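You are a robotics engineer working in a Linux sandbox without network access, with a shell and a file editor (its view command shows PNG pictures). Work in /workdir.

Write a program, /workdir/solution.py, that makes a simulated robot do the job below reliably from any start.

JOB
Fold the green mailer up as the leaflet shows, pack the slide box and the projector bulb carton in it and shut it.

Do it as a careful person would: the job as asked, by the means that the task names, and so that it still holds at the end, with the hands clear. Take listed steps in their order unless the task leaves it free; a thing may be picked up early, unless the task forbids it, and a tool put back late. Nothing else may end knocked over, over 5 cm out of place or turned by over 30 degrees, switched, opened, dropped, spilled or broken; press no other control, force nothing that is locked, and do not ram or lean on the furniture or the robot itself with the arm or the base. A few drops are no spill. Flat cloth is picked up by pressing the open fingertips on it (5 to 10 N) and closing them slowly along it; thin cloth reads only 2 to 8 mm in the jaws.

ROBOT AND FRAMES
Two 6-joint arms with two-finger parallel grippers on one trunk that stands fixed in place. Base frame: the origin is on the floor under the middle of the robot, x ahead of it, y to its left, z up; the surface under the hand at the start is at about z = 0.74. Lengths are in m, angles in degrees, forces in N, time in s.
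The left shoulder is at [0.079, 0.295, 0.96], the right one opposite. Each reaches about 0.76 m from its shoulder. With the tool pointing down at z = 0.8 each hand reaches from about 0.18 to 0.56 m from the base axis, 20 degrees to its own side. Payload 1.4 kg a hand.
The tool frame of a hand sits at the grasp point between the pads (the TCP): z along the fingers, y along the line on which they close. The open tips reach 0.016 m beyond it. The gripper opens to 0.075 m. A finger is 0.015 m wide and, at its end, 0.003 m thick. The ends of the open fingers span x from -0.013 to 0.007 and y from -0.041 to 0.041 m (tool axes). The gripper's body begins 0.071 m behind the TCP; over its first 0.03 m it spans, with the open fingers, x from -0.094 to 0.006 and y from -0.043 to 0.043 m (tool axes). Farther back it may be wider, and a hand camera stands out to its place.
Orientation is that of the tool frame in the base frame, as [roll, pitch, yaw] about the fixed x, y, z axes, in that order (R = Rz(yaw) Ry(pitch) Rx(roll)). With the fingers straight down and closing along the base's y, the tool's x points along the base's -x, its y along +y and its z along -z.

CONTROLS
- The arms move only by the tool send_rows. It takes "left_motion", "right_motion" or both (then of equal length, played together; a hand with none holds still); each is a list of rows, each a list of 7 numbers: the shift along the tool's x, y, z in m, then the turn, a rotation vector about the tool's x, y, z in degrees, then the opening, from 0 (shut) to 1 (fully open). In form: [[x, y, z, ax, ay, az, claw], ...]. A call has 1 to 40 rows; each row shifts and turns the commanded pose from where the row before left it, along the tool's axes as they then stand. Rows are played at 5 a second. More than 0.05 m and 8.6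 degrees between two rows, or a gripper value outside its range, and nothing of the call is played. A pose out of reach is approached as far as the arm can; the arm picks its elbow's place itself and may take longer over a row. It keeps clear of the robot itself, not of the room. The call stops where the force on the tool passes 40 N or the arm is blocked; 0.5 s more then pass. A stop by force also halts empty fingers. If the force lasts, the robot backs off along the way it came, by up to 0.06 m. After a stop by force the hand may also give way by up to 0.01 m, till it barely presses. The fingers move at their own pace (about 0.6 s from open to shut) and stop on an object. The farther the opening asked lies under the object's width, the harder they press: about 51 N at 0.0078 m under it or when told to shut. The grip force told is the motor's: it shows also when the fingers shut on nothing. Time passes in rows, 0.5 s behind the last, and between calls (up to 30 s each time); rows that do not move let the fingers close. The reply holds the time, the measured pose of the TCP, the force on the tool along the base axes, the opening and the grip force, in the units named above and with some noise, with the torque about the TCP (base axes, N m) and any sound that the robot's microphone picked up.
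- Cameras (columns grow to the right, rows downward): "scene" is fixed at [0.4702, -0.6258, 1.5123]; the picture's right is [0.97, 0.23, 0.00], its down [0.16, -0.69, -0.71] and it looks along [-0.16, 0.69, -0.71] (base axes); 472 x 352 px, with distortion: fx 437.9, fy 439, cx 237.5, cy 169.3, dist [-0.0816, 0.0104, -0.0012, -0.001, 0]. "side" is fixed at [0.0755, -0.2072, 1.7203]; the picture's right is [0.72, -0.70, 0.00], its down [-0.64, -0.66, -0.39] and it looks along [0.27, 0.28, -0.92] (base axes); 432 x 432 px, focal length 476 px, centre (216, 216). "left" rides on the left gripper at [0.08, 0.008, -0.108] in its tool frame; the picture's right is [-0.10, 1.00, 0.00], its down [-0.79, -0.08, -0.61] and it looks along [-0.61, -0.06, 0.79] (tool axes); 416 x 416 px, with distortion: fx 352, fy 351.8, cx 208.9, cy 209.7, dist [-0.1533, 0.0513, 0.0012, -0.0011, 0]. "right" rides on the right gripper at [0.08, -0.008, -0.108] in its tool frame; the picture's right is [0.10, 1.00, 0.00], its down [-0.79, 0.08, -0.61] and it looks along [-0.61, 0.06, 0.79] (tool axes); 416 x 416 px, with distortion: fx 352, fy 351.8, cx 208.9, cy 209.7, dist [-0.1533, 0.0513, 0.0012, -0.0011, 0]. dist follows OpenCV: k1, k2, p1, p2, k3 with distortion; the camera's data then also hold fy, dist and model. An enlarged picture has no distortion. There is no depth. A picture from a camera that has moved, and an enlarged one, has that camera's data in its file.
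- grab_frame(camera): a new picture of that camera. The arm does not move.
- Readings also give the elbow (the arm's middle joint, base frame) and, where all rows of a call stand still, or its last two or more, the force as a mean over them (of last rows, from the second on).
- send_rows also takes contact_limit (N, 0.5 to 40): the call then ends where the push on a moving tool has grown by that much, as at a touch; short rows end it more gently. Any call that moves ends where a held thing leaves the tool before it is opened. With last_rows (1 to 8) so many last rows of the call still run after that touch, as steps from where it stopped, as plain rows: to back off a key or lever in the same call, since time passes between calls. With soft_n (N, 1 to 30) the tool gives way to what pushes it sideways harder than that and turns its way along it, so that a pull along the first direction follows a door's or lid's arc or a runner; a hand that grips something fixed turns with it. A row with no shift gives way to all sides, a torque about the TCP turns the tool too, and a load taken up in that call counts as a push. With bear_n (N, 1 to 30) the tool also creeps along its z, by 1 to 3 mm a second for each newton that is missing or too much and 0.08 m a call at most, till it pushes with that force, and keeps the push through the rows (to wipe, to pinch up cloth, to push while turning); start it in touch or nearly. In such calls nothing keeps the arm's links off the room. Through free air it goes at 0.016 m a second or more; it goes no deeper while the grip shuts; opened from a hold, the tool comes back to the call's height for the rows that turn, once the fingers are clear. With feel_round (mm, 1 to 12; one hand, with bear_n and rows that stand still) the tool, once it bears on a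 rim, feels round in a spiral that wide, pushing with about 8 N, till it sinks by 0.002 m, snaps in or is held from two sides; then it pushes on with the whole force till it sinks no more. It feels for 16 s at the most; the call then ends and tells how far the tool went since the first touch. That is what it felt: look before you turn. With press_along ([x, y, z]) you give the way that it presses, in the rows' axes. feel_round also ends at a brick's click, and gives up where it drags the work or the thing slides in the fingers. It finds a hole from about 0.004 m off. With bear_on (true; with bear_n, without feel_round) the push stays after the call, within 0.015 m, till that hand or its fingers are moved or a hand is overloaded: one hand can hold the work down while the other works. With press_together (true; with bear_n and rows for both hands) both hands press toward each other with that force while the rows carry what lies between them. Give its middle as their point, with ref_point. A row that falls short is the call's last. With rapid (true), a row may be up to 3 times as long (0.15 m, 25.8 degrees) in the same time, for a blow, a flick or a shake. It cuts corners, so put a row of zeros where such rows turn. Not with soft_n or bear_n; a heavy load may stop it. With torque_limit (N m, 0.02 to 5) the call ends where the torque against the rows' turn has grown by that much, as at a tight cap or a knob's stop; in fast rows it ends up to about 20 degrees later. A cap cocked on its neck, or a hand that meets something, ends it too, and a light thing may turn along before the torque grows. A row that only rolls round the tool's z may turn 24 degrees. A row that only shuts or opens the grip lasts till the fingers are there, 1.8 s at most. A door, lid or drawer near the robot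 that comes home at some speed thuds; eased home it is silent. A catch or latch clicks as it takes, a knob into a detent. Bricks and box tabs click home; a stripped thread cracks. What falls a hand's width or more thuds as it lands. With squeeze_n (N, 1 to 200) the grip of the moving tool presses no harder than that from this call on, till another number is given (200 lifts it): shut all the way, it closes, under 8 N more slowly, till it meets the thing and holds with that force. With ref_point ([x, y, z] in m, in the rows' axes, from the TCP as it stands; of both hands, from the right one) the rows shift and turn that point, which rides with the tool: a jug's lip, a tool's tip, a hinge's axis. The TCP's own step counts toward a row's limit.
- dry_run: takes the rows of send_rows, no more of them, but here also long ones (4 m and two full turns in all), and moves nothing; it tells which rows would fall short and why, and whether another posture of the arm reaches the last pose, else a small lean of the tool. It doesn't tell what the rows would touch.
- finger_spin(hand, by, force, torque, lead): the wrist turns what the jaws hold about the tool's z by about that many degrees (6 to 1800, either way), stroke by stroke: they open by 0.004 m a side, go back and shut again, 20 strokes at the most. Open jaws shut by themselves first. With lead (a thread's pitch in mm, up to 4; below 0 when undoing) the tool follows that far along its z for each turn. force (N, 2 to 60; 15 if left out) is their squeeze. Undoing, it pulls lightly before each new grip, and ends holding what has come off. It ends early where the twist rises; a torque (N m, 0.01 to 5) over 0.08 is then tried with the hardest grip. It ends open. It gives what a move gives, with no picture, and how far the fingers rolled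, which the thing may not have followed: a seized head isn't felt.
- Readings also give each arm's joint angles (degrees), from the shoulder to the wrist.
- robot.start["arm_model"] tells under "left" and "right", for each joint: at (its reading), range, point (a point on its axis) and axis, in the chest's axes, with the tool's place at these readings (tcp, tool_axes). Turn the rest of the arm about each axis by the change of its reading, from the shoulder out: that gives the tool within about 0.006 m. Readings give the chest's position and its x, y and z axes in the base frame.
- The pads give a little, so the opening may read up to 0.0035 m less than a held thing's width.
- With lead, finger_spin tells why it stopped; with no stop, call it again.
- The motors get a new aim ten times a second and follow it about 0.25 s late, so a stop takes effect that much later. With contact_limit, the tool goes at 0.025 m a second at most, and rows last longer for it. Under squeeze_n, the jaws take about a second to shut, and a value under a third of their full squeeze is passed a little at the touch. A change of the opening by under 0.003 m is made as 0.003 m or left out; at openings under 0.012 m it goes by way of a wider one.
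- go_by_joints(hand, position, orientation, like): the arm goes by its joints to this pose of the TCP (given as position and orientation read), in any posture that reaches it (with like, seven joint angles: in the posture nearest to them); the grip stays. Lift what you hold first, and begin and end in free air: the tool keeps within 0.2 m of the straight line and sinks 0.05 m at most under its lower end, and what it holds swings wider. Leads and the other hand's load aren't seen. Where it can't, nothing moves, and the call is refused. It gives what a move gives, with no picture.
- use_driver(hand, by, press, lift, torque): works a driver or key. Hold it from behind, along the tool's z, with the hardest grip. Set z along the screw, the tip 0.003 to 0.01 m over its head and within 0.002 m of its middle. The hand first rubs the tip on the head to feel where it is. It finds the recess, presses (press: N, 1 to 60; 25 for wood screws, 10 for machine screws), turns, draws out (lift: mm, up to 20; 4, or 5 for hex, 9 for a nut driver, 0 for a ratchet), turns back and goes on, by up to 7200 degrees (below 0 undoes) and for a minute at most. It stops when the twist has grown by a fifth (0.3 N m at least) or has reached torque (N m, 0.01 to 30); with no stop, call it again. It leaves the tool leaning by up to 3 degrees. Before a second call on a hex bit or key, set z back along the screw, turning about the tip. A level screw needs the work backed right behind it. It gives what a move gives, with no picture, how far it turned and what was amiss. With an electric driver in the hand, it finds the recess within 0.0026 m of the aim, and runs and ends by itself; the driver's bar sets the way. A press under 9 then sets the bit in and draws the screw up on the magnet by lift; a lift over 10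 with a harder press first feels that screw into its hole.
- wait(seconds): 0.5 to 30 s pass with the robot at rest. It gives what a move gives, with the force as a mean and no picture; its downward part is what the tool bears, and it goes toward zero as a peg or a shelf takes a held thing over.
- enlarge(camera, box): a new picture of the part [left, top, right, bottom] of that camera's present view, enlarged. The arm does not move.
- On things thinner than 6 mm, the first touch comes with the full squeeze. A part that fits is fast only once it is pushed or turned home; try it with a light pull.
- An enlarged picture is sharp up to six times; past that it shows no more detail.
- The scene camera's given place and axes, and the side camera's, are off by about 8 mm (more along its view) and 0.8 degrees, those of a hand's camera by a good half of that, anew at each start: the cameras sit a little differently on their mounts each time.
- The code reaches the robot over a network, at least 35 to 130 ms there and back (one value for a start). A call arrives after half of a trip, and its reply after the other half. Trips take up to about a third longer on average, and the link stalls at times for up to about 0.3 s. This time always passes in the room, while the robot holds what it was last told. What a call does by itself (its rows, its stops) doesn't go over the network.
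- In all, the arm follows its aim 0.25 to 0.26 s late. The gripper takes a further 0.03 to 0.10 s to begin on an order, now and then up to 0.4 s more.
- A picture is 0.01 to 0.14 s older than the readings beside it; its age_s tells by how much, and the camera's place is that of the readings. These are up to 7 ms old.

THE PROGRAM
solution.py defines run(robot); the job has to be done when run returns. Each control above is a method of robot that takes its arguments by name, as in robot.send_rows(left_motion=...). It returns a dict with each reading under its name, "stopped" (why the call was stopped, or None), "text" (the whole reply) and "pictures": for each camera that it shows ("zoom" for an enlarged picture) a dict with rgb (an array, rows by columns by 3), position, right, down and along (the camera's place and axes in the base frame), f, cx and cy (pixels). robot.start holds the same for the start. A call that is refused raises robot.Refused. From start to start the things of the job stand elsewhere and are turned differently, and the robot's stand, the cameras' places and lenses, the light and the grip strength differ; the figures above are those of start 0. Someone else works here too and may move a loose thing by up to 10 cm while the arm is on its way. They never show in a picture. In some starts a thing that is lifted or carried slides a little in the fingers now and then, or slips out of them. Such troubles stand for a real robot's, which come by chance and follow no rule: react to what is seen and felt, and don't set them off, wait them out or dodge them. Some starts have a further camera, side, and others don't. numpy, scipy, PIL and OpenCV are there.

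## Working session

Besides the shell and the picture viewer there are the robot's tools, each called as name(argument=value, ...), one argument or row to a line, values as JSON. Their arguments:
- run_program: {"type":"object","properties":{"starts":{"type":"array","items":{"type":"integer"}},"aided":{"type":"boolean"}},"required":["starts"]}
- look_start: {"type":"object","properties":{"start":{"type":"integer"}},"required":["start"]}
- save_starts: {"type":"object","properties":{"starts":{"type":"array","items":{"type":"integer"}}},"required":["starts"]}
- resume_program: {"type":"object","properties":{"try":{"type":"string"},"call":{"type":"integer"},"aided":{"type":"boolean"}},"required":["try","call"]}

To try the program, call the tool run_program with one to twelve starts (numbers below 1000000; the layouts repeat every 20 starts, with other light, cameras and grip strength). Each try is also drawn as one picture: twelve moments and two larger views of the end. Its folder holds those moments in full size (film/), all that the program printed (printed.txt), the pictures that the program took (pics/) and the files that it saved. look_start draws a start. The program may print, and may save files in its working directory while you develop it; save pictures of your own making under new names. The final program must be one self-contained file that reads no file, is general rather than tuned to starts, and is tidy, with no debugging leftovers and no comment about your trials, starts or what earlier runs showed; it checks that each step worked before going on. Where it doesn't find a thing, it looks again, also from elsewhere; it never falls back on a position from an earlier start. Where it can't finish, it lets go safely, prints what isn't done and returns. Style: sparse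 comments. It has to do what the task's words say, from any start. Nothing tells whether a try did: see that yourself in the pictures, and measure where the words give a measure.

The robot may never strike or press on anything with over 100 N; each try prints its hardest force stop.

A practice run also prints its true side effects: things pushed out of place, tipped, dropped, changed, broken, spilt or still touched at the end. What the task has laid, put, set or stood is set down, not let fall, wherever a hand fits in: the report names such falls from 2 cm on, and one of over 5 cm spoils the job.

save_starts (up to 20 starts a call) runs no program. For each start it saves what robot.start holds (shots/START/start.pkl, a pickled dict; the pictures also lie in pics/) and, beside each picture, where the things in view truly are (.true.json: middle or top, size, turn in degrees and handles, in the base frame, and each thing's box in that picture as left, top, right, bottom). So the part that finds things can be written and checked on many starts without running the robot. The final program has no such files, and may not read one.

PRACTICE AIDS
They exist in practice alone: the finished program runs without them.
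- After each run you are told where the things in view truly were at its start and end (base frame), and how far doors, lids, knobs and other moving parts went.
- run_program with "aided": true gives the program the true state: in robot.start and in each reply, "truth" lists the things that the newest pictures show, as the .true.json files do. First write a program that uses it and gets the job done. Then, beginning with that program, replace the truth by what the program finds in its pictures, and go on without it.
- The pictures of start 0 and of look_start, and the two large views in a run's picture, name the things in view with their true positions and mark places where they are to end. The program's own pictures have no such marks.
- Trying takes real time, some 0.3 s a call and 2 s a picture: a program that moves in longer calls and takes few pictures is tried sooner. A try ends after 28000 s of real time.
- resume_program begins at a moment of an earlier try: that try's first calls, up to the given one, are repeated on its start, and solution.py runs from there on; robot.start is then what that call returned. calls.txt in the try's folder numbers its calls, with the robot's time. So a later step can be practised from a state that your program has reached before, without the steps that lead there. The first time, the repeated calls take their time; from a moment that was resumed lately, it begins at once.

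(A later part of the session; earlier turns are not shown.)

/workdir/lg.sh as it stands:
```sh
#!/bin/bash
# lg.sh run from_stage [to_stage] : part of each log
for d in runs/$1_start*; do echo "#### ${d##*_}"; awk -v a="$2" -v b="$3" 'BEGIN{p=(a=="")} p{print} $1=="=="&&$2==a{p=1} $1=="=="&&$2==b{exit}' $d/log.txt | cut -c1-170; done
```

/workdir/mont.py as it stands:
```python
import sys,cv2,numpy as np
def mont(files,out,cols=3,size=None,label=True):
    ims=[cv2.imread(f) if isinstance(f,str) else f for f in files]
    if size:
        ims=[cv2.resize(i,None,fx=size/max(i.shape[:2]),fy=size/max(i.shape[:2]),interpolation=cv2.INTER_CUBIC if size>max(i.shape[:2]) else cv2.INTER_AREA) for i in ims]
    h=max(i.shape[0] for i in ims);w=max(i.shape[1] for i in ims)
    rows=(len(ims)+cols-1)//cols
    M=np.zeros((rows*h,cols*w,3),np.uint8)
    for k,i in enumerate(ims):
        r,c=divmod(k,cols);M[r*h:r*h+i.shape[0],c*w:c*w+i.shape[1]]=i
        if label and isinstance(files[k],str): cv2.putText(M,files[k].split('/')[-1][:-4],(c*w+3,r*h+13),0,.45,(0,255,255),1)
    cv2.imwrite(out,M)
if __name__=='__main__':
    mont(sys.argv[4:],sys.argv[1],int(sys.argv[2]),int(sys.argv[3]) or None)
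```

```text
truly, at the start (base frame, m): green mailer middle [0.283, 0.184, 0.741], turned -124.0 degrees; slide box middle [0.484, 0.311, 0.749], turned 95.0 degrees; green mailer inside top [0.287, 0.182, 0.743], turned -124.0 degrees; projector bulb carton middle [0.302, -0.078, 0.749], turned -52.0 degrees; green mailer right back ear middle [0.295, 0.053, 0.741], turned to 0.0 degrees (shut 90.0, open 0.0); green mailer right lid wing middle [0.368, 0.012, 0.741], turned to 0.0 degrees (shut 90.0, open 0.0); green mailer right inner wall middle [0.179, 0.029, 0.741], turned to -0.0 degrees (shut 90.0, open 0.0); green mailer right wall top middle [0.199, 0.058, 0.741], turned to -0.0 degrees (shut 90.0, open 0.0); green mailer right outer wall middle [0.219, 0.087, 0.741], turned to -0.0 degrees (shut 90.0, open 0.0); green mailer left front ear middle [0.272, 0.315, 0.741], turned to -0.0 degrees (shut 90.0, open 0.0); green mailer left outer wall middle [0.348, 0.28, 0.741], turned to -0.0 degrees (shut 90.0, open 0.0); green mailer left wall top middle [0.368, 0.31, 0.741], turned to -0.0 degrees (shut 90.0, open 0.0); green mailer left inner wall middle [0.387, 0.339, 0.741], turned to -0.0 degrees (shut 90.0, open 0.0); green mailer back wall middle [0.353, 0.137, 0.741], turned to -0.0 degrees (shut 90.0, open 0.0); green mailer front wall middle [0.214, 0.23, 0.741], turned to 0.0 degrees (shut 90.0, open 0.0); green mailer lid middle [0.422, 0.091, 0.741], turned to -0.0 degrees (shut 90.0, open 0.0)
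truly, at the end (base frame, m): green mailer middle [0.372, 0.016, 0.741], turned -94.0 degrees; slide box middle [0.372, 0.014, 0.752], turned 88.0 degrees; green mailer inside top [0.376, 0.016, 0.743], turned -94.0 degrees; projector bulb carton middle [0.371, 0.018, 0.771], turned 87.0 degrees; cartridge fuse middle [0.271, -0.38, 0.761], turned -90.0 degrees; cartridge fuse middle [0.319, -0.38, 0.761], turned -90.0 degrees; main plug middle [0.39, -0.38, 0.772], turned -90.0 degrees; knurled panel nut middle [0.21, -0.409, 0.755], turned -90.0 degrees; fuse parts board middle [0.3, -0.38, 0.752], turned -90.0 degrees; knurled panel nut middle [0.21, -0.351, 0.755], turned -90.0 degrees; panel cover middle [0.208, -0.63, 0.751], turned -90.0 degrees; fuse panel middle [0.375, -0.63, 0.763], turned -90.0 degrees; scrap tray middle [0.4, 0.615, 0.754], turned -90.0 degrees; worn impeller middle [0.22, 0.66, 0.753], turned -90.0 degrees; green mailer left wall top middle [0.378, 0.096, 0.807], turned to 80.2 degrees (shut 90.0, open 0.0); green mailer left front ear middle [0.348, 0.098, 0.773], turned to 89.5 degrees (shut 90.0, open 0.0)
truly, parts that move: green mailer right back ear turns from 90 (shut) to 0 (open) degrees: 0 at the start, -14.3 to 171.2 on the way, 89.5 at the end; green mailer right lid wing turns from 90 (shut) to 0 (open) degrees: 0 at the start, -0.9 to 166.3 on the way, 93.5 at the end; green mailer right inner wall turns from 90 (shut) to 0 (open) degrees: -0 at the start, -0.1 to 109.1 on the way, 97 at the end; green mailer right wall top turns from 90 (shut) to 0 (open) degrees: -0 at the start, -1 to 98.4 on the way, 82.3 at the end; green mailer right outer wall turns from 90 (shut) to 0 (open) degrees: -0 at the start, -1.4 to 90.5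 on the way, 89.6 at the end; green mailer left front ear turns from 90 (shut) to 0 (open) degrees: -0 at the start, -10.8 to 172 on the way, 89.5 at the end; green mailer left outer wall turns from 90 (shut) to 0 (open) degrees: -0 at the start, -0.2 to 90.7 on the way, 89.7 at the end; green mailer left wall top turns from 90 (shut) to 0 (open) degrees: -0 at the start, -0.3 to 89.9 on the way, 80.2 at the end
Done: find the blank.
Done: make room.
Done: lift the back wall.
Done: fold the back wall.
Done: fold the front wall.
Done: turn the ears in.
Done: roll the left wall.
Done: roll the right wall.
Done: pack the slide box and the bulb carton.
Done: fold the tuck and the wings.
Done: shut the lid.

start 227: the program ran to its end; ended at 850 s after 582 calls; force stops 0; side effects: none; picture: runs/148_start227/film.png
truly, at the start (base frame, m): green mailer middle [0.281, 0.054, 0.741], turned -128.0 degrees; slide box middle [0.606, 0.294, 0.749], turned -17.0 degrees; green mailer inside top [0.284, 0.051, 0.743], turned -128.0 degrees; projector bulb carton middle [0.473, -0.245, 0.749], turned -37.0 degrees; knurled panel nut middle [0.26, -0.451, 0.755], turned -90.0 degrees; cartridge fuse middle [0.321, -0.48, 0.761], turned -90.0 degrees; knurled panel nut middle [0.26, -0.509, 0.755], turned -90.0 degrees; cartridge fuse middle [0.369, -0.48, 0.761], turned -90.0 degrees; fuse parts board middle [0.35, -0.48, 0.752], turned -90.0 degrees; main plug middle [0.44, -0.48, 0.772], turned -90.0 degrees; worn impeller middle [0.27, 0.56, 0.753], turned -90.0 degrees; pump strainer middle [0.375, 0.75, 0.904], turned -90.0 degrees; pump housing middle [0.384, 0.742, 0.869], turned -90.0 degrees; scrap tray middle [0.45, 0.515, 0.754],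 turned -90.0 degrees; pump gasket middle [0.375, 0.75, 0.841], turned -90.0 degrees; panel cover middle [0.258, -0.73, 0.751], turned -90.0 degrees
truly, at the end (base frame, m): green mailer middle [0.36, 0.013, 0.741], turned -89.0 degrees; slide box middle [0.363, 0.016, 0.752], turned -89.0 degrees; green mailer inside top [0.364, 0.013, 0.743], turned -89.0 degrees; projector bulb carton middle [0.363, 0.01, 0.771], turned 91.0 degrees; knurled panel nut middle [0.26, -0.451, 0.755], turned -90.0 degrees; cartridge fuse middle [0.321, -0.48, 0.761], turned -90.0 degrees; cartridge fuse middle [0.369, -0.48, 0.761], turned -90.0 degrees; knurled panel nut middle [0.26, -0.509, 0.755], turned -90.0 degrees; fuse parts board middle [0.35, -0.48, 0.752], turned -90.0 degrees; main plug middle [0.44, -0.48, 0.772], turned -90.0 degrees; worn impeller middle [0.27, 0.56, 0.753], turned -90.0 degrees; steel wing nut middle [0.344, 0.696, 0.917], turned -90.0 degrees; scrap tray middle [0.45, 0.515, 0.754], turned -90.0 degrees; pump strainer middle [0.375, 0.75, 0.904], turned -90.0 degrees; pump housing middle [0.384, 0.742, 0.869], turned -90.0 degrees; steel wing nut middle [0.437, 0.75, 0.917], turned -90.0 degrees
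truly, parts that move: green mailer left front ear turns from 90 (shut) to 0 (open) degrees: -0 at the start, -18.3 to 169.3 on the way, 89.5 at the end; green mailer left inner wall turns from 90 (shut) to 0 (open) degrees: -0 at the start, -0 to 110.2 on the way, 95.4 at the end; green mailer left wall top turns from 90 (shut) to 0 (open) degrees: -0 at the start, -0 to 88.1 on the way, 83.9 at the end; green mailer back wall turns from 90 (shut) to 0 (open) degrees: -0 at the start, -0 to 101.6 on the way, 91.2 at the end; green mailer left back ear turns from 90 (shut) to 0 (open) degrees: 0 at the start, -15.8 to 171.2 on the way, 89.5 at the end; green mailer lid turns from 90 (shut) to 0 (open) degrees: -0 at the start, -7.3 to 91.5 on the way, 91.5 at the end; green mailer left lid wing turns from 90 (shut) to 0 (open) degrees: 0 at the start, -1.5 to 172 on the way, 97.2 at the end; green mailer left outer wall turns from 90 (shut) to 0 (open) degrees: -0 at the start, -1 to 90.5 on the way, 89.6 at the end
Done: find the blank.
Done: make room.
Done: lift the back wall.
Done: fold the back wall.
Done: fold the front wall.
Done: turn the ears in.
Done: roll the left wall.
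Done: roll the right wall.
Done: pack the slide box and the bulb carton.
Done: fold the tuck and the wings.
Done: shut the lid.

start 228: the program ran to its end; ended at 860 s after 577 calls; force stops 0; side effects: none; picture: runs/148_start228/film.png
truly, at the start (base frame, m): green mailer middle [0.279, -0.001, 0.741], turned -83.0 degrees; slide box middle [0.383, 0.339, 0.749], turned -109.0 degrees; green mailer inside top [0.283, 0.0, 0.743], turned -83.0 degrees; projector bulb carton middle [0.42, -0.165, 0.749], turned -68.0 degrees; green mailer left back ear middle [0.349, 0.111, 0.741], turned to 0.0 degrees (shut 90.0, open 0.0); green mailer left lid wing middle [0.432, 0.115, 0.741], turned to 0.0 degrees (shut 90.0, open 0.0); green mailer left wall top middle [0.261, 0.15, 0.741], turned to -0.0 degrees (shut 90.0, open 0.0); green mailer left outer wall middle [0.265, 0.114, 0.741], turned to -0.0 degrees (shut 90.0, open 0.0); green mailer left inner wall middle [0.256, 0.185, 0.741], turned to -0.0 degrees (shut 90.0, open 0.0); cartridge fuse middle [0.271, -0.38, 0.761], turned -90.0 degrees; cartridge fuse middle [0.319, -0.38, 0.761], turned -90.0 degrees; knurled panel nut middle [0.21, -0.409, 0.755], turned -90.0 degrees; green mailer back wall middle [0.363, 0.01, 0.741], turned to -0.0 degrees (shut 90.0, open 0.0); main plug middle [0.39, -0.38, 0.772], turned -90.0 degrees; fuse parts board middle [0.3, -0.38, 0.752], turned -90.0 degrees; knurled panel nut middle [0.21, -0.351, 0.755], turned -90.0 degrees
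truly, at the end (base frame, m): green mailer middle [0.363, 0.014, 0.741], turned -88.0 degrees; slide box middle [0.365, 0.018, 0.752], turned 92.0 degrees; green mailer inside top [0.367, 0.015, 0.743], turned -88.0 degrees; projector bulb carton middle [0.364, 0.015, 0.771], turned 92.0 degrees; cartridge fuse middle [0.271, -0.38, 0.761], turned -90.0 degrees; cartridge fuse middle [0.319, -0.38, 0.761], turned -90.0 degrees; knurled panel nut middle [0.21, -0.409, 0.755], turned -90.0 degrees; main plug middle [0.39, -0.38, 0.772], turned -90.0 degrees; fuse parts board middle [0.3, -0.38, 0.752], turned -90.0 degrees; knurled panel nut middle [0.21, -0.351, 0.755], turned -90.0 degrees; scrap tray middle [0.4, 0.615, 0.754], turned -90.0 degrees; panel cover middle [0.208, -0.63, 0.751], turned -90.0 degrees; fuse panel middle [0.375, -0.63, 0.763], turned -90.0 degrees; worn impeller middle [0.22, 0.66, 0.753], turned -90.0 degrees; green mailer left wall top middle [0.36, 0.095, 0.807], turned to 80.2 degrees (shut 90.0, open 0.0); green mailer left outer wall middle [0.36, 0.098, 0.774], turned to 89.7 degrees (shut 90.0, open 0.0)
truly, parts that move: green mailer left back ear turns from 90 (shut) to 0 (open) degrees: 0 at the start, -15.1 to 172 on the way, 89.5 at the end; green mailer left lid wing turns from 90 (shut) to 0 (open) degrees: 0 at the start, -1.5 to 172 on the way, 97.4 at the end; green mailer left wall top turns from 90 (shut) to 0 (open) degrees: -0 at the start, -0 to 91 on the way, 80.2 at the end; green mailer left outer wall turns from 90 (shut) to 0 (open) degrees: -0 at the start, -0.3 to 90.5 on the way, 89.7 at the end; green mailer left inner wall turns from 90 (shut) to 0 (open) degrees: -0 at the start, -0 to 110.8 on the way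, 99.1 at the end; green mailer back wall turns from 90 (shut) to 0 (open) degrees: -0 at the start, -0.1 to 98.3 on the way, 91.2 at the end; green mailer right inner wall turns from 90 (shut) to 0 (open) degrees: -0 at the start, -0 to 109.2 on the way, 95.6 at the end; green mailer right wall top turns from 90 (shut) to 0 (open) degrees: -0 at the start, -0.5 to 98.3 on the way, 83.7 at the end
Done: find the blank.
Done: make room.
Done: lift the back wall.
Done: fold the back wall.
Done: fold the front wall.
Done: turn the ears in.
Done: roll the left wall.
Done: roll the right wall.
Done: pack the slide box and the bulb carton.
Done: fold the tuck and the wings.
Done: shut the lid.

start 229: the program ran to its end; ended at 378 s after 260 calls; force stops 0; side effects: none; picture: runs/148_start229/film.png
truly, at the start (base frame, m): green mailer middle [0.37, 0.002, 0.741], turned -107.0 degrees; slide box middle [0.516, 0.309, 0.749], turned -102.0 degrees; green mailer inside top [0.374, 0.001, 0.743], turned -107.0 degrees; projector bulb carton middle [0.555, -0.176, 0.749], turned -148.0 degrees; knurled panel nut middle [0.31, -0.409, 0.755], turned -90.0 degrees; cartridge fuse middle [0.371, -0.38, 0.761], turned -90.0 degrees; worn impeller middle [0.32, 0.66, 0.753], turned -90.0 degrees; cartridge fuse middle [0.419, -0.38, 0.761], turned -90.0 degrees; panel cover middle [0.308, -0.63, 0.751], turned -90.0 degrees; knurled panel nut middle [0.31, -0.351, 0.755], turned -90.0 degrees; fuse parts board middle [0.4, -0.38, 0.752], turned -90.0 degrees; main plug middle [0.49, -0.38, 0.772], turned -90.0 degrees; fuse panel middle [0.475, -0.63, 0.763], turned -90.0 degrees; scrap tray middle [0.5, 0.615, 0.754], turned -90.0 degrees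; pump strainer middle [0.425, 0.85, 0.904], turned -90.0 degrees; pump housing middle [0.434, 0.842, 0.869], turned -90.0 degrees
truly, at the end (base frame, m): green mailer middle [0.331, -0.03, 0.778], turned -75.0 degrees; slide box middle [0.476, 0.301, 0.749], turned -180.0 degrees; green mailer inside top [0.335, -0.029, 0.777], turned -75.0 degrees; projector bulb carton middle [0.464, -0.27, 0.749], turned -180.0 degrees; knurled panel nut middle [0.31, -0.409, 0.755], turned -90.0 degrees; knurled panel nut middle [0.31, -0.351, 0.755], turned -90.0 degrees; cartridge fuse middle [0.371, -0.38, 0.761], turned -90.0 degrees; cartridge fuse middle [0.419, -0.38, 0.761], turned -90.0 degrees; fuse parts board middle [0.4, -0.38, 0.752], turned -90.0 degrees; main plug middle [0.49, -0.38, 0.772], turned -90.0 degrees; green mailer right inner wall middle [0.379, -0.21, 0.779], turned to -0.0 degrees (shut 90.0, open 0.0); green mailer right front ear middle [0.301, -0.144, 0.837], turned to -0.4 degrees (shut 90.0, open 0.0); panel cover middle [0.308, -0.63, 0.751], turned -90.0 degrees; green mailer right wall top middle [0.37, -0.177, 0.779], turned to 1.0 degrees (shut 90.0, open 0.0); green mailer left inner wall middle [0.285, 0.151, 0.779], turned to 0.6 degrees (shut 90.0, open 0.0); worn impeller middle [0.32, 0.66, 0.753], turned -90.0 degrees
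truly, parts that move: green mailer right inner wall turns from 90 (shut) to 0 (open) degrees: -0 at the start, -0 to -0 on the way, -0 at the end; green mailer right wall top turns from 90 (shut) to 0 (open) degrees: -0 at the start, -0 to 1.2 on the way, 1 at the end; green mailer left inner wall turns from 90 (shut) to 0 (open) degrees: -0 at the start, -0.3 to 0.6 on the way, 0.6 at the end; green mailer back wall turns from 90 (shut) to 0 (open) degrees: -0 at the start, -0 to 95.1 on the way, 44.9 at the end; green mailer left back ear turns from 90 (shut) to 0 (open) degrees: 0 at the start, 0 to 54.8 on the way, 43.6 at the end; green mailer left outer wall turns from 90 (shut) to 0 (open) degrees: -0 at the start, -3.1 to 0.3 on the way, 0.1 at the end; green mailer right back ear turns from 90 (shut) to 0 (open) degrees: 0 at the start, -1.7 to 1 on the way, -0.4 at the end; green mailer front wall turns from 90 (shut) to 0 (open) degrees: 0 at the start, 0 to 0.4 on the way, 0.4 at the end
Done: find the blank.
Done: make room.
Done: lift the back wall.
Drawing back, as the mailer is not where it should be.
Stopped, as the mailer is not found. Not done: fold the back wall; fold the front wall; turn the ears in; roll the left wall; roll the right wall; pack the slide box and the bulb carton; fold the tuck and the wings; shut the lid.

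start 230: the program ran to its end; ended at 755 s after 526 calls; force stops 0; side effects: none; picture: runs/148_start230/film.png
truly, at the start (base frame, m): green mailer middle [0.383, -0.015, 0.741], turned -104.0 degrees; slide box middle [0.535, 0.141, 0.749], turned -19.0 degrees; green mailer inside top [0.387, -0.016, 0.743], turned -104.0 degrees; projector bulb carton middle [0.511, -0.297, 0.749], turned 53.0 degrees; steel wing nut middle [0.444, 0.646, 0.917], turned -90.0 degrees; worn impeller middle [0.37, 0.51, 0.753], turned -90.0 degrees; pump strainer middle [0.475, 0.7, 0.904], turned -90.0 degrees; pump housing middle [0.484, 0.692, 0.869], turned -90.0 degrees; pump gasket middle [0.475, 0.7, 0.841], turned -90.0 degrees; pump motor middle [0.475, 0.7, 0.828], turned -90.0 degrees; scrap tray middle [0.55, 0.465, 0.754], turned -90.0 degrees; knurled panel nut middle [0.36, -0.501, 0.755], turned -90.0 degrees; knurled panel nut middle [0.36, -0.559, 0.755], turned -90.0 degrees; cartridge fuse middle [0.421, -0.53, 0.761], turned -90.0 degrees; cartridge fuse middle [0.469, -0.53, 0.761], turned -90.0 degrees; fuse parts board middle [0.45, -0.53, 0.752], turned -90.0 degrees
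truly, at the end (base frame, m): green mailer middle [0.345, 0.023, 0.741], turned -87.0 degrees; slide box middle [0.346, 0.024, 0.752], turned -87.0 degrees; green mailer inside top [0.349, 0.023, 0.743], turned -87.0 degrees; projector bulb carton middle [0.347, 0.022, 0.771], turned 93.0 degrees; knurled panel nut middle [0.36, -0.501, 0.755], turned -90.0 degrees; worn impeller middle [0.37, 0.51, 0.753], turned -90.0 degrees; knurled panel nut middle [0.36, -0.559, 0.755], turned -90.0 degrees; cartridge fuse middle [0.421, -0.53, 0.761], turned -90.0 degrees; steel wing nut middle [0.444, 0.646, 0.917], turned -90.0 degrees; cartridge fuse middle [0.469, -0.53, 0.761], turned -90.0 degrees; fuse parts board middle [0.45, -0.53, 0.752], turned -90.0 degrees; pump strainer middle [0.475, 0.7, 0.904], turned -90.0 degrees; main plug middle [0.54, -0.53, 0.772], turned -90.0 degrees; scrap tray middle [0.55, 0.465, 0.754], turned -90.0 degrees; pump housing middle [0.484, 0.692, 0.869], turned -90.0 degrees; green mailer left wall top middle [0.341, 0.103, 0.807], turned to 80.2 degrees (shut 90.0, open 0.0)
truly, parts that move: green mailer right inner wall turns from 90 (shut) to 0 (open) degrees: -0 at the start, -0 to 110 on the way, 96.3 at the end; green mailer right wall top turns from 90 (shut) to 0 (open) degrees: -0 at the start, -0.8 to 98.3 on the way, 83 at the end; green mailer back wall turns from 90 (shut) to 0 (open) degrees: -0 at the start, -0.1 to 94.8 on the way, 91.2 at the end; green mailer front wall turns from 90 (shut) to 0 (open) degrees: 0 at the start, 0 to 144 on the way, 89.2 at the end; green mailer right back ear turns from 90 (shut) to 0 (open) degrees: 0 at the start, -14.5 to 172 on the way, 89.5 at the end; green mailer right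 outer wall turns from 90 (shut) to 0 (open) degrees: -0 at the start, -1.4 to 90.5 on the way, 89.6 at the end; green mailer left back ear turns from 90 (shut) to 0 (open) degrees: 0 at the start, -15.3 to 167.9 on the way, 89.5 at the end; green mailer left outer wall turns from 90 (shut) to 0 (open) degrees: -0 at the start, -0.1 to 90.6 on the way, 89.7 at the end
Done: find the blank.
Done: make room.
Done: lift the back wall.
Done: fold the back wall.
Done: fold the front wall.
Done: turn the ears in.
Done: roll the left wall.
Done: roll the right wall.
Done: pack the slide box and the bulb carton.
Done: fold the tuck and the wings.
Done: shut the lid.

start 231: the program ran to its end; ended at 808 s after 541 calls; force stops 0; side effects: none; picture: runs/148_start231/film.png
truly, at the start (base frame, m): green mailer middle [0.34, -0.076, 0.741], turned -68.0 degrees; slide box middle [0.517, 0.194, 0.749], turned 38.0 degrees; green mailer inside top [0.344, -0.074, 0.743], turned -68.0 degrees; projector bulb carton middle [0.588, -0.203, 0.749], turned -11.0 degrees; green mailer right wall top middle [0.397, -0.216, 0.741], turned to -0.0 degrees (shut 90.0, open 0.0); green mailer right inner wall middle [0.41, -0.249, 0.741], turned to -0.0 degrees (shut 90.0, open 0.0); green mailer right outer wall middle [0.384, -0.183, 0.741], turned to -0.0 degrees (shut 90.0, open 0.0); green mailer right front ear middle [0.302, -0.202, 0.741], turned to -0.0 degrees (shut 90.0, open 0.0); green mailer right back ear middle [0.455, -0.14, 0.741], turned to 0.0 degrees (shut 90.0, open 0.0); green mailer front wall middle [0.263, -0.107, 0.741], turned to 0.0 degrees (shut 90.0, open 0.0); worn impeller middle [0.32, 0.51, 0.753], turned -90.0 degrees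; green mailer back wall middle [0.418, -0.044, 0.741], turned to -0.0 degrees (shut 90.0, open 0.0); green mailer right lid wing middle [0.53, -0.102, 0.741], turned to 0.0 degrees (shut 90.0, open 0.0); pump strainer middle [0.425, 0.7, 0.904], turned -90.0 degrees; pump housing middle [0.434, 0.692, 0.869], turned -90.0 degrees; green mailer lid middle [0.495, -0.013, 0.741], turned to -0.0 degrees (shut 90.0, open 0.0)
truly, at the end (base frame, m): green mailer middle [0.356, 0.012, 0.741], turned -87.0 degrees; slide box middle [0.358, 0.009, 0.752], turned -87.0 degrees; green mailer inside top [0.36, 0.012, 0.743], turned -87.0 degrees; projector bulb carton middle [0.358, 0.011, 0.771], turned 93.0 degrees; knurled panel nut middle [0.31, -0.501, 0.755], turned -90.0 degrees; cartridge fuse middle [0.371, -0.53, 0.761], turned -90.0 degrees; knurled panel nut middle [0.31, -0.559, 0.755], turned -90.0 degrees; cartridge fuse middle [0.419, -0.53, 0.761], turned -90.0 degrees; fuse parts board middle [0.4, -0.53, 0.752], turned -90.0 degrees; main plug middle [0.49, -0.53, 0.772], turned -90.0 degrees; scrap tray middle [0.5, 0.465, 0.754], turned -90.0 degrees; pump strainer middle [0.425, 0.7, 0.904], turned -90.0 degrees; pump housing middle [0.434, 0.692, 0.869], turned -90.0 degrees; pump gasket middle [0.425, 0.7, 0.841], turned -90.0 degrees; pump motor middle [0.425, 0.7, 0.828], turned -90.0 degrees; green mailer left wall top middle [0.352, 0.092, 0.807], turned to 80.6 degrees (shut 90.0, open 0.0)
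truly, parts that move: green mailer right wall top turns from 90 (shut) to 0 (open) degrees: -0 at the start, -0.7 to 98.2 on the way, 86.1 at the end; green mailer right inner wall turns from 90 (shut) to 0 (open) degrees: -0 at the start, -0 to 110.2 on the way, 93.3 at the end; green mailer right outer wall turns from 90 (shut) to 0 (open) degrees: -0 at the start, -1.6 to 90.5 on the way, 89.6 at the end; green mailer right front ear turns from 90 (shut) to 0 (open) degrees: -0 at the start, -21.1 to 172 on the way, 89.5 at the end; green mailer right back ear turns from 90 (shut) to 0 (open) degrees: 0 at the start, -15 to 170.3 on the way, 89.5 at the end; green mailer front wall turns from 90 (shut) to 0 (open) degrees: 0 at the start, 0 to 145.8 on the way, 89.2 at the end; green mailer back wall turns from 90 (shut) to 0 (open) degrees: -0 at the start, -0 to 92.7 on the way, 91.2 at the end; green mailer right lid wing turns from 90 (shut) to 0 (open) degrees: 0 at the start, -0.7 to 160.7 on the way, 89.9 at the end
Done: find the blank.
Done: make room.
Done: lift the back wall.
Done: fold the back wall.
Done: fold the front wall.
Done: turn the ears in.
Done: roll the left wall.
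Done: roll the right wall.
Done: pack the slide box and the bulb carton.
Done: fold the tuck and the wings.
Done: shut the lid.
```

View /workdir/runs/148_start229/film.png

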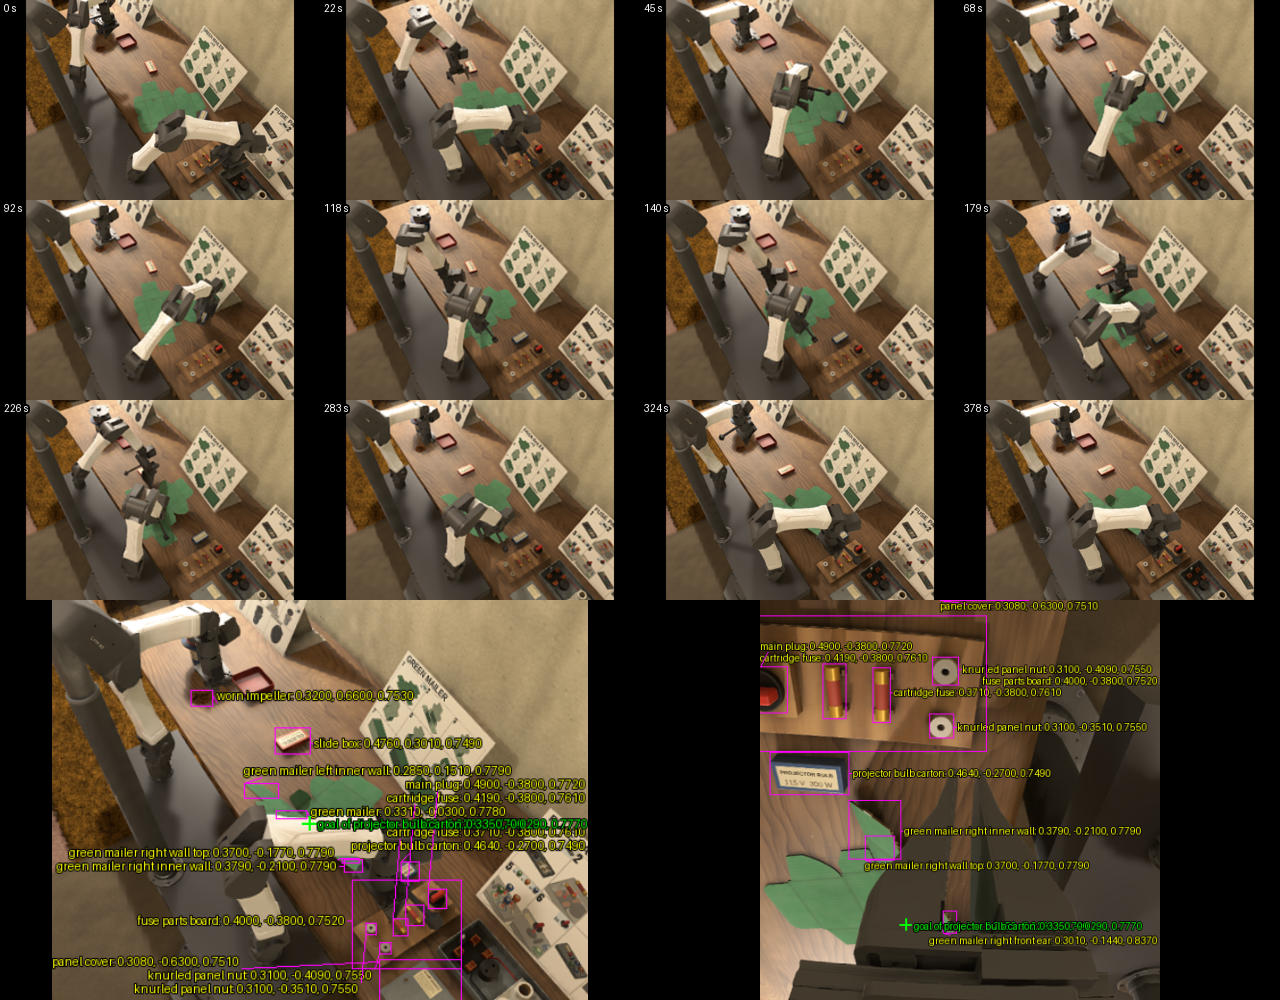

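```bash
cd /workdir; ls runs/148_start229 runs/148_start229/film; ls runs/148_start229/pics | grep png | tail -60 | tr '\n' ' '; sed -n 165,265p runs/148_start229/calls.txt | cut -c1-170
```

```text
runs/148_start229:
calls.txt
film
film.png
pics
printed.txt
solution.py

runs/148_start229/film:
00_0s.png
01_22s.png
02_45s.png
03_68s.png
04_92s.png
05_118s.png
06_140s.png
07_179s.png
08_226s.png
09_283s.png
10_324s.png
11_378s.png
165_zoom.png 181_right.png 182_left.png 183_zoom.png 199_right.png 200_left.png 201_zoom.png 207_zoom.png 208_right.png 209_left.png 210_zoom.png 220_zoom.png 221_zoom.png 222_scene.png 223_right.png 224_left.png 225_side.png 226_zoom.png 227_zoom.png 231_scene.png 232_right.png 233_left.png 234_side.png 235_zoom.png 236_left.png 237_zoom.png 241_scene.png 242_right.png 243_left.png 244_side.png 245_right.png 246_zoom.png 250_scene.png 251_right.png 252_left.png 253_side.png 254_zoom.png 255_right.png 256_zoom.png 260_scene.png 261_right.png 262_left.png 263_side.png 264_zoom.png 265_zoom.png 269_scene.png 270_right.png 271_left.png 272_side.png 273_zoom.png 274_right.png 275_left.png 276_zoom.png 280_scene.png 281_right.png 282_left.png 283_side.png 284_zoom.png 285_right.png 286_zoom.png 165 256.1 s send_rows
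166 257.9 s send_rows
167 258.1 s grab_frame
168 258.2 s grab_frame
169 258.3 s enlarge
170 261.2 s send_rows
171 266.5 s send_rows
172 268.7 s send_rows
173 270.7 s send_rows
174 270.9 s enlarge
175 271.0 s grab_frame
176 271.1 s grab_frame
177 271.3 s enlarge
178 273.2 s send_rows
179 274.8 s send_rows
180 276.3 s send_rows
181 282.9 s send_rows
182 283.7 s send_rows
183 285.4 s send_rows
184 286.8 s send_rows
185 289.2 s send_rows
186 289.3 s enlarge
187 289.5 s enlarge
188 290.6 s grab_frame
189 290.7 s grab_frame
190 290.8 s grab_frame
191 290.9 s grab_frame
192 293.2 s enlarge
193 293.4 s enlarge
194 295.5 s send_rows
195 298.7 s send_rows
196 299.9 s wait
197 299.9 s grab_frame
198 300.1 s grab_frame
199 300.2 s grab_frame
200 300.3 s grab_frame
201 302.7 s enlarge
202 302.8 s grab_frame
203 303.0 s enlarge
204 307.8 s send_rows
205 311.0 s send_rows
206 312.1 s wait
207 312.2 s grab_frame
208 312.4 s grab_frame
209 312.5 s grab_frame
210 312.6 s grab_frame
211 315.0 s grab_frame
212 315.2 s enlarge
213 319.6 s send_rows
214 322.9 s send_rows
215 324.0 s wait
216 324.1 s grab_frame
217 324.2 s grab_frame
218 324.3 s grab_frame
219 324.4 s grab_frame
220 326.8 s enlarge
221 326.9 s grab_frame
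222 327.1 s enlarge
223 331.8 s send_rows
224 335.1 s send_rows
225 336.2 s wait
226 336.3 s grab_frame
227 336.4 s grab_frame
228 336.5 s grab_frame
229 336.7 s grab_frame
230 339.1 s enlarge
231 339.3 s enlarge
232 343.7 s send_rows
233 347.0 s send_rows
234 348.1 s wait
235 348.2 s grab_frame
236 348.4 s grab_frame
237 348.5 s grab_frame
238 348.6 s grab_frame
239 351.0 s enlarge
240 351.2 s grab_frame
241 351.3 s grab_frame
242 351.4 s enlarge
243 356.5 s send_rows
244 359.7 s send_rows
245 360.8 s wait
246 360.9 s grab_frame
247 361.1 s grab_frame
248 361.2 s grab_frame
249 361.3 s grab_frame
250 363.6 s enlarge
251 363.7 s grab_frame
252 363.9 s enlarge
253 366.1 s send_rows
254 367.7 s send_rows
255 369.2 s send_rows
256 370.6 s send_rows
257 371.4 s send_rows
258 373.0 s send_rows
259 374.7 s send_rows
260 378.1 s send_rows
```

```bash
cd /workdir && P=runs/148_start229/pics; ls $P | grep png | sed -n '55,80p' | tr '\n' ' '; sed -n 120,166p runs/148_start229/calls.txt | tr '\n' ';'; python3 mont.py v/a.png 4 400 $P/165_zoom.png $P/181_right.png $P/182_left.png $P/183_zoom.png $P/199_right.png $P/200_left.png $P/201_zoom.png $P/207_zoom.png $P/208_right.png $P/209_left.png $P/210_zoom.png $P/220_zoom.png
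```

```text
125_zoom.png 126_right.png 127_left.png 128_zoom.png 138_zoom.png 139_right.png 140_left.png 141_zoom.png 144_left.png 152_zoom.png 153_left.png 154_zoom.png 164_right.png 165_zoom.png 181_right.png 182_left.png 183_zoom.png 199_right.png 200_left.png 201_zoom.png 207_zoom.png 208_right.png 209_left.png 210_zoom.png 220_zoom.png 221_zoom.png 120 149.2 s send_rows;121 149.3 s grab_frame;122 151.2 s send_rows;123 155.6 s send_rows;124 158.8 s send_rows;125 160.4 s send_rows;126 161.8 s send_rows;127 163.0 s send_rows;128 163.1 s enlarge;129 163.3 s grab_frame;130 163.5 s enlarge;131 165.8 s send_rows;132 168.0 s send_rows;133 169.0 s send_rows;134 171.2 s send_rows;135 178.6 s send_rows;136 181.6 s send_rows;137 183.9 s send_rows;138 184.1 s grab_frame;139 184.3 s enlarge;140 188.1 s send_rows;141 190.7 s send_rows;142 192.0 s send_rows;143 193.5 s send_rows;144 197.1 s send_rows;145 200.2 s send_rows;146 201.6 s send_rows;147 205.9 s send_rows;148 214.7 s wait;149 217.8 s send_rows;150 219.4 s send_rows;151 221.3 s send_rows;152 221.4 s grab_frame;153 221.6 s grab_frame;154 221.7 s enlarge;155 226.4 s send_rows;156 227.6 s send_rows;157 228.8 s send_rows;158 230.2 s send_rows;159 233.9 s send_rows;160 236.9 s send_rows;161 238.5 s send_rows;162 242.8 s send_rows;163 251.4 s wait;164 254.5 s send_rows;165 256.1 s send_rows;166 257.9 s send_rows;
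```

View /workdir/v/a.png

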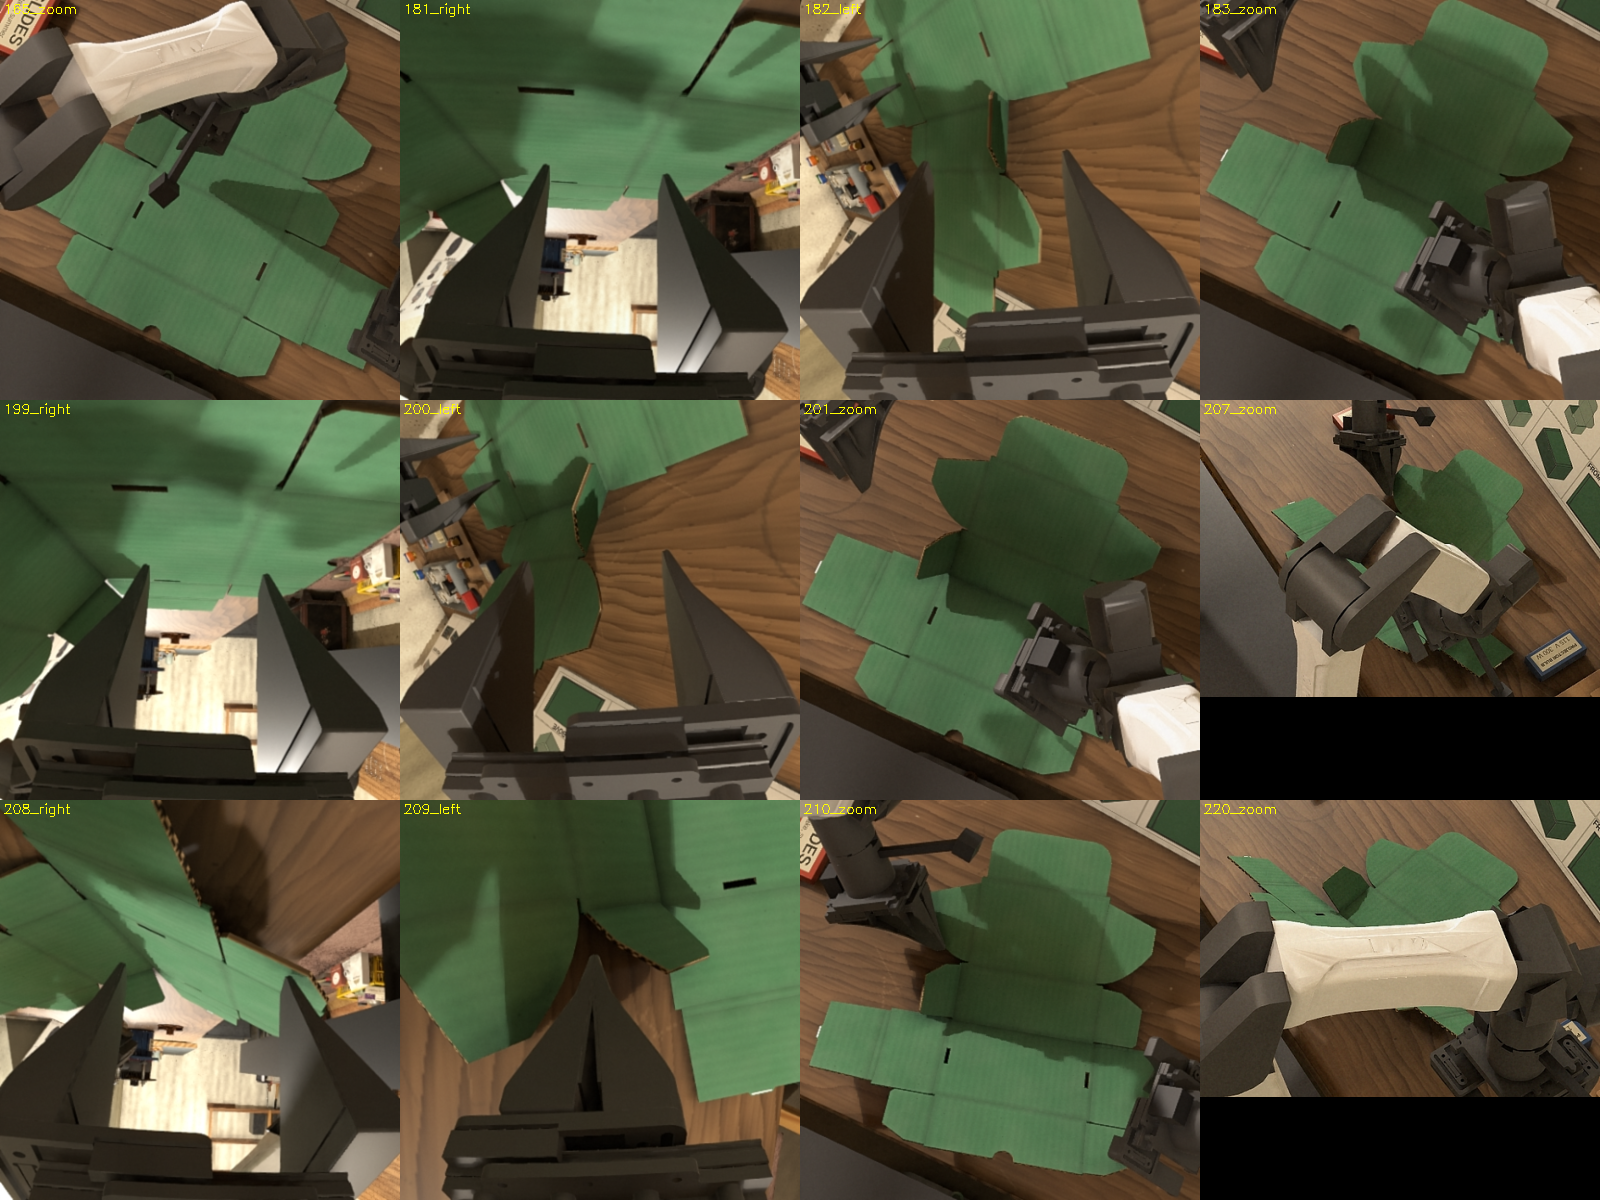

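```bash
cd /workdir && P=runs/148_start229/pics; python3 mont.py v/a.png 4 400 $P/138_zoom.png $P/139_right.png $P/140_left.png $P/141_zoom.png $P/144_left.png $P/152_zoom.png $P/153_left.png $P/154_zoom.png $P/164_right.png $P/165_zoom.png runs/148_start229/film/07_179s.png runs/148_start229/film/08_226s.png; for r in 146 147; do ./lg.sh $r square back_wall | grep -v '^lag\|^==' | cut -c1-190; done | head -150
```

```text
#### start80
pry1 l [80 91 2] e [-0 2 -1] g71.0 
pry2 l [80 88 17] e [-0 2 -4] g46.0 
 @128 step [283 -0] 0   Lbaea=15
wedged l [96 55 29] e [3 8 1] g59.5 
under l [102 61 53] e [-0 4 -12] g60.0 
raised l [59 61 77] e [5 4 -10] g59.7 
 @143 lift_back [286 2] -1   ba=34 Lbaea=18
 @156 slide [307 -0] 0   ba=33?
wedged l [96 55 29] e [-3 -2 1] g60.0 
under l [102 61 53] e [-3 0 1] g60.0 
raised l [10 63 65] e [6 5 -1] g60.5 
 @171 lift_back [304 4] 2   ba=51 Lbaea=17
pinched l [67 105 31] e [-1 0 -1] g2.0 
 @179 over_back [329 3] -3   ba=60 Lbaea=17/9
over 146 l [28 105 25] e [1 0 0] g2.2 
 @185 over_back [331 3] -3   ba=142? Lbaea=-0/-15 Rbaea=0/-12
 @193 over_back [329 3] -3   ba=84 Lbaea=0 Rbaea=0/-5
#### start83
pry1 l [80 91 2] e [2 1 -1] g70.3 
pry2 l [80 88 17] e [2 0 -5] g44.8 
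 @117 step [305 9] -1   Lbaea=15
wedged l [96 55 29] e [5 5 0] g59.1 
under l [102 61 53] e [2 1 -11] g59.6 
raised l [10 63 65] e [7 6 -5] g59.5 
 @133 lift_back [302 12] 2   ba=49 Lbaea=18
pinched l [68 105 30] e [1 0 -1] g2.1 
 @142 over_back [336 1] -2   ba=61 Lbaea=18/9
over 146 l [28 105 25] e [2 -1 2] g2.2 
 @149 over_back [339 2] -2   ba=142? Lbaea=-0/-14 Rbaea=-0/-12
 @158 over_back [337 1] -2   ba=84 Lbaea=0 Rbaea=-0
#### start85
pry1 l [80 91 2] e [1 1 -1] g69.5 
pry2 l [80 88 17] e [1 -5 -5] g45.6 
 @118 step [305 -0] 0   Lbaea=13
wedged l [96 55 29] e [5 4 0] g60.9 
under l [102 61 53] e [2 1 -10] g61.3 
raised l [10 63 65] e [8 7 -5] g61.1 
 @134 lift_back [302 4] 3   ba=49 Lbaea=16
pinched l [68 105 30] e [0 -1 2] g2.1 
 @143 over_back [332 3] -3   ba=60 Lbaea=16/9
over 146 l [28 105 25] e [-0 -2 2] g2.1 
 @149 over_back [333 3] -3   ba=144? Lbaea=-0/-14 Rbaea=-0/-12
 @158 over_back [332 4] -3   ba=84 Lbaea=0 Rbaea=-0
#### start86
pry1 l [80 91 2] e [2 2 -2] g68.9 
pry2 l [80 88 17] e [3 1 -6] g46.1 
 @120 step [269 -9] 0   Lbaea=14
wedged l [96 55 29] e [5 11 1] g61.2 
under l [102 61 53] e [2 7 -12] g59.5 
raised l [59 61 77] e [11 5 -12] g59.3 
 @135 lift_back [272 -8] -1   ba=31 Lbaea=16
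 @149 slide [311 1] -2   ba=28
wedged l [96 55 29] e [-4 -5 0] g60.0 
under l [102 61 53] e [-1 -0 1] g60.0 
raised l [10 63 65] e [6 3 -0] g60.2 
 @165 lift_back [310 5] -0   ba=53 Lbaea=16
pinched l [66 105 31] e [-1 -1 -3] g1.9 
 @174 over_back [333 5] -3   ba=60 Lbaea=16/10
over 146 l [28 105 25] e [1 -2 -1] g2.2 
 @180 over_back [335 6] -3   ba=141? Lbaea=-0/-15 Rbaea=0/-12
 @189 over_back [333 5] -3   ba=83 Lbaea=0 Rbaea=0
#### start88
pry1 l [80 91 2] e [1 1 -1] g70.7 
pry2 l [80 88 17] e [1 4 -3] g47.3 
 @118 step [289 -7] -1   Lbaea=14
wedged l [96 55 29] e [3 8 0] g61.3 
under l [102 61 53] e [1 4 -11] g61.8 
raised l [59 61 77] e [6 3 -10] g59.1 
 @134 lift_back [294 -8] -2   ba=35 Lbaea=17
wedged l [96 55 29] e [-2 0 -1] g58.6 
under l [102 61 53] e [-2 -1 1] g58.6 
raised l [10 63 65] e [7 3 1] g59.1 
 @150 lift_back [293 -4] -1   ba=51 Lbaea=17
pinched l [66 105 31] e [-2 1 0] g1.9 
 @159 over_back [335 1] -3   ba=60 Lbaea=17/10
over 146 l [28 105 25] e [-0 -1 -0] g2.2 
 @165 over_back [336 2] -3   ba=141? Lbaea=-0/-14 Rbaea=-0/-11
 @173 over_back [333 2] -3   ba=83 Lbaea=0 Rbaea=-0
#### start92
pry1 l [80 91 2] e [4 1 -2] g68.6 
pry2 l [80 88 17] e [4 3 -6] g45.9 
 @117 step [306 -7] -1   Lbaea=14
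wedged l [96 55 29] e [5 6 0] g60.8 
under l [102 61 53] e [2 3 -11] g61.3 
raised l [10 63 65] e [8 5 -5] g61.0 
 @133 lift_back [304 -3] 3   ba=49 Lbaea=17
pinched l [68 105 30] e [-0 -0 -1] g1.9 
 @142 over_back [334 1] -3   ba=61 Lbaea=17/9
over 146 l [28 105 25] e [3 -1 0] g2.2 
 @148 over_back [336 3] -3   ba=142? Lbaea=-0/-15 Rbaea=-0/-12
 @157 over_back [334 2] -2   ba=84 Lbaea=0 Rbaea=-0
#### start93
pry1 l [80 91 2] e [1 1 -1] g70.8 
pry2 l [80 88 17] e [1 -2 -4] g45.5 
 @117 step [306 -6] -0   Lbaea=14
wedged l [96 55 29] e [6 7 1] g60.9 
under l [102 61 53] e [4 4 -11] g61.5 
raised l [10 63 65] e [9 8 -6] g61.5 
 @133 lift_back [305 -3] 2   ba=50 Lbaea=18
pinched l [67 105 30] e [-1 -0 -2] g2.0 
 @142 over_back [334 3] -3   ba=60 Lbaea=18/10
over 146 l [28 105 25] e [2 0 -0] g2.0 
 @149 over_back [337 3] -3   ba=142? Lbaea=-0/-15 Rbaea=-0/-12
 @158 over_back [334 4] -3   ba=84 Lbaea=0 Rbaea=-0
#### start94
pry1 l [80 91 2] e [0 -0 -1] g72.5 [-1 1 22]
pry2 l [80 88 17] e [1 -4 -5] g44.7 
 @121 step [304 0] 0   Lbaea=14
wedged l [96 55 29] e [5 6 1] g60.7 
under l [102 61 53] e [2 3 -10] g61.2 
raised l [10 63 65] e [8 7 -5] g58.3 
 @137 lift_back [301 4] 3   ba=52 Lbaea=17
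pinched l [66 105 31] e [-2 -1 -2] g1.9 
 @146 over_back [334 4] -4   ba=60 Lbaea=17/10
over 146 l [28 105 25] e [1 -1 -1] g2.2 
 @153 over_back [335 6] -3   ba=142? Lbaea=-0/-15 Rbaea=-0/-12
 @162 over_back [334 6] -3   ba=84 Lbaea=0 Rbaea=-0
#### start95
pry1 l [80 91 2] e [1 3 -1] g67.3 [-0 1 22]
pry2 l [80 88 17] e [-0 1 -4] g46.4 
 @123 step [305 -4] -0   Lbaea=14
wedged l [96 55 29] e [3 9 -1] g58.5 
under l [102 61 53] e [1 5 -13] g59.1 
raised l [10 63 65] e [5 9 -8] g58.7 
 @138 lift_back [302 -1] 4   ba=50 Lbaea=16
pinched l [68 105 30] e [-2 1 -3] g2.1 
 @147 over_back [335 1] -3   ba=61 Lbaea=16/10
over 146 l [28 105 25] e [2 2 -2] g2.1 
 @154 over_back [334 3] -2   ba=143? Lbaea=-0/-15 Rbaea=-0/-12
 @163 over_back [333 4] -2   ba=84 Lbaea=0 Rbaea=-0
#### start96
pry1 l [80 91 2] e [0 0 -1] g70.7 
pry2 l [80 88 17] e [1 0 -4] g46.0 
 @141 step [301 -1] -1   Lbaea=14
wedged l [96 55 29] e [5 7 0] g60.3 
under l [102 61 53] e [3 3 -11] g60.6 
raised l [10 63 65] e [6 8 -5] g60.6 
 @156 lift_back [297 3] 3   ba=49 Lbaea=16
pinched l [68 105 30] e [0 -1 -2] g2.1 
 @165 over_back [334 3] -3   ba=60 Lbaea=16/9
over 146 l [28 105 25] e [1 1 -1] g2.1 
 @172 over_back [334 3] -3   ba=142? Lbaea=-0/-15 Rbaea=0/-12
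 @180 over_back [333 5] -3   ba=84 Lbaea=0 Rbaea=0
#### start97
pry1 l [80 91 2] e [1 1 -3] g69.6 
pry2 l [80 88 17] e [2 -3 -7] g44.9 
 @130 step [276 -1] -0   Lbaea=14
wedged l [96 55 29] e [5 6 -0] g59.5 
under l [102 61 53] e [-0 4 -11] g60.0 
```

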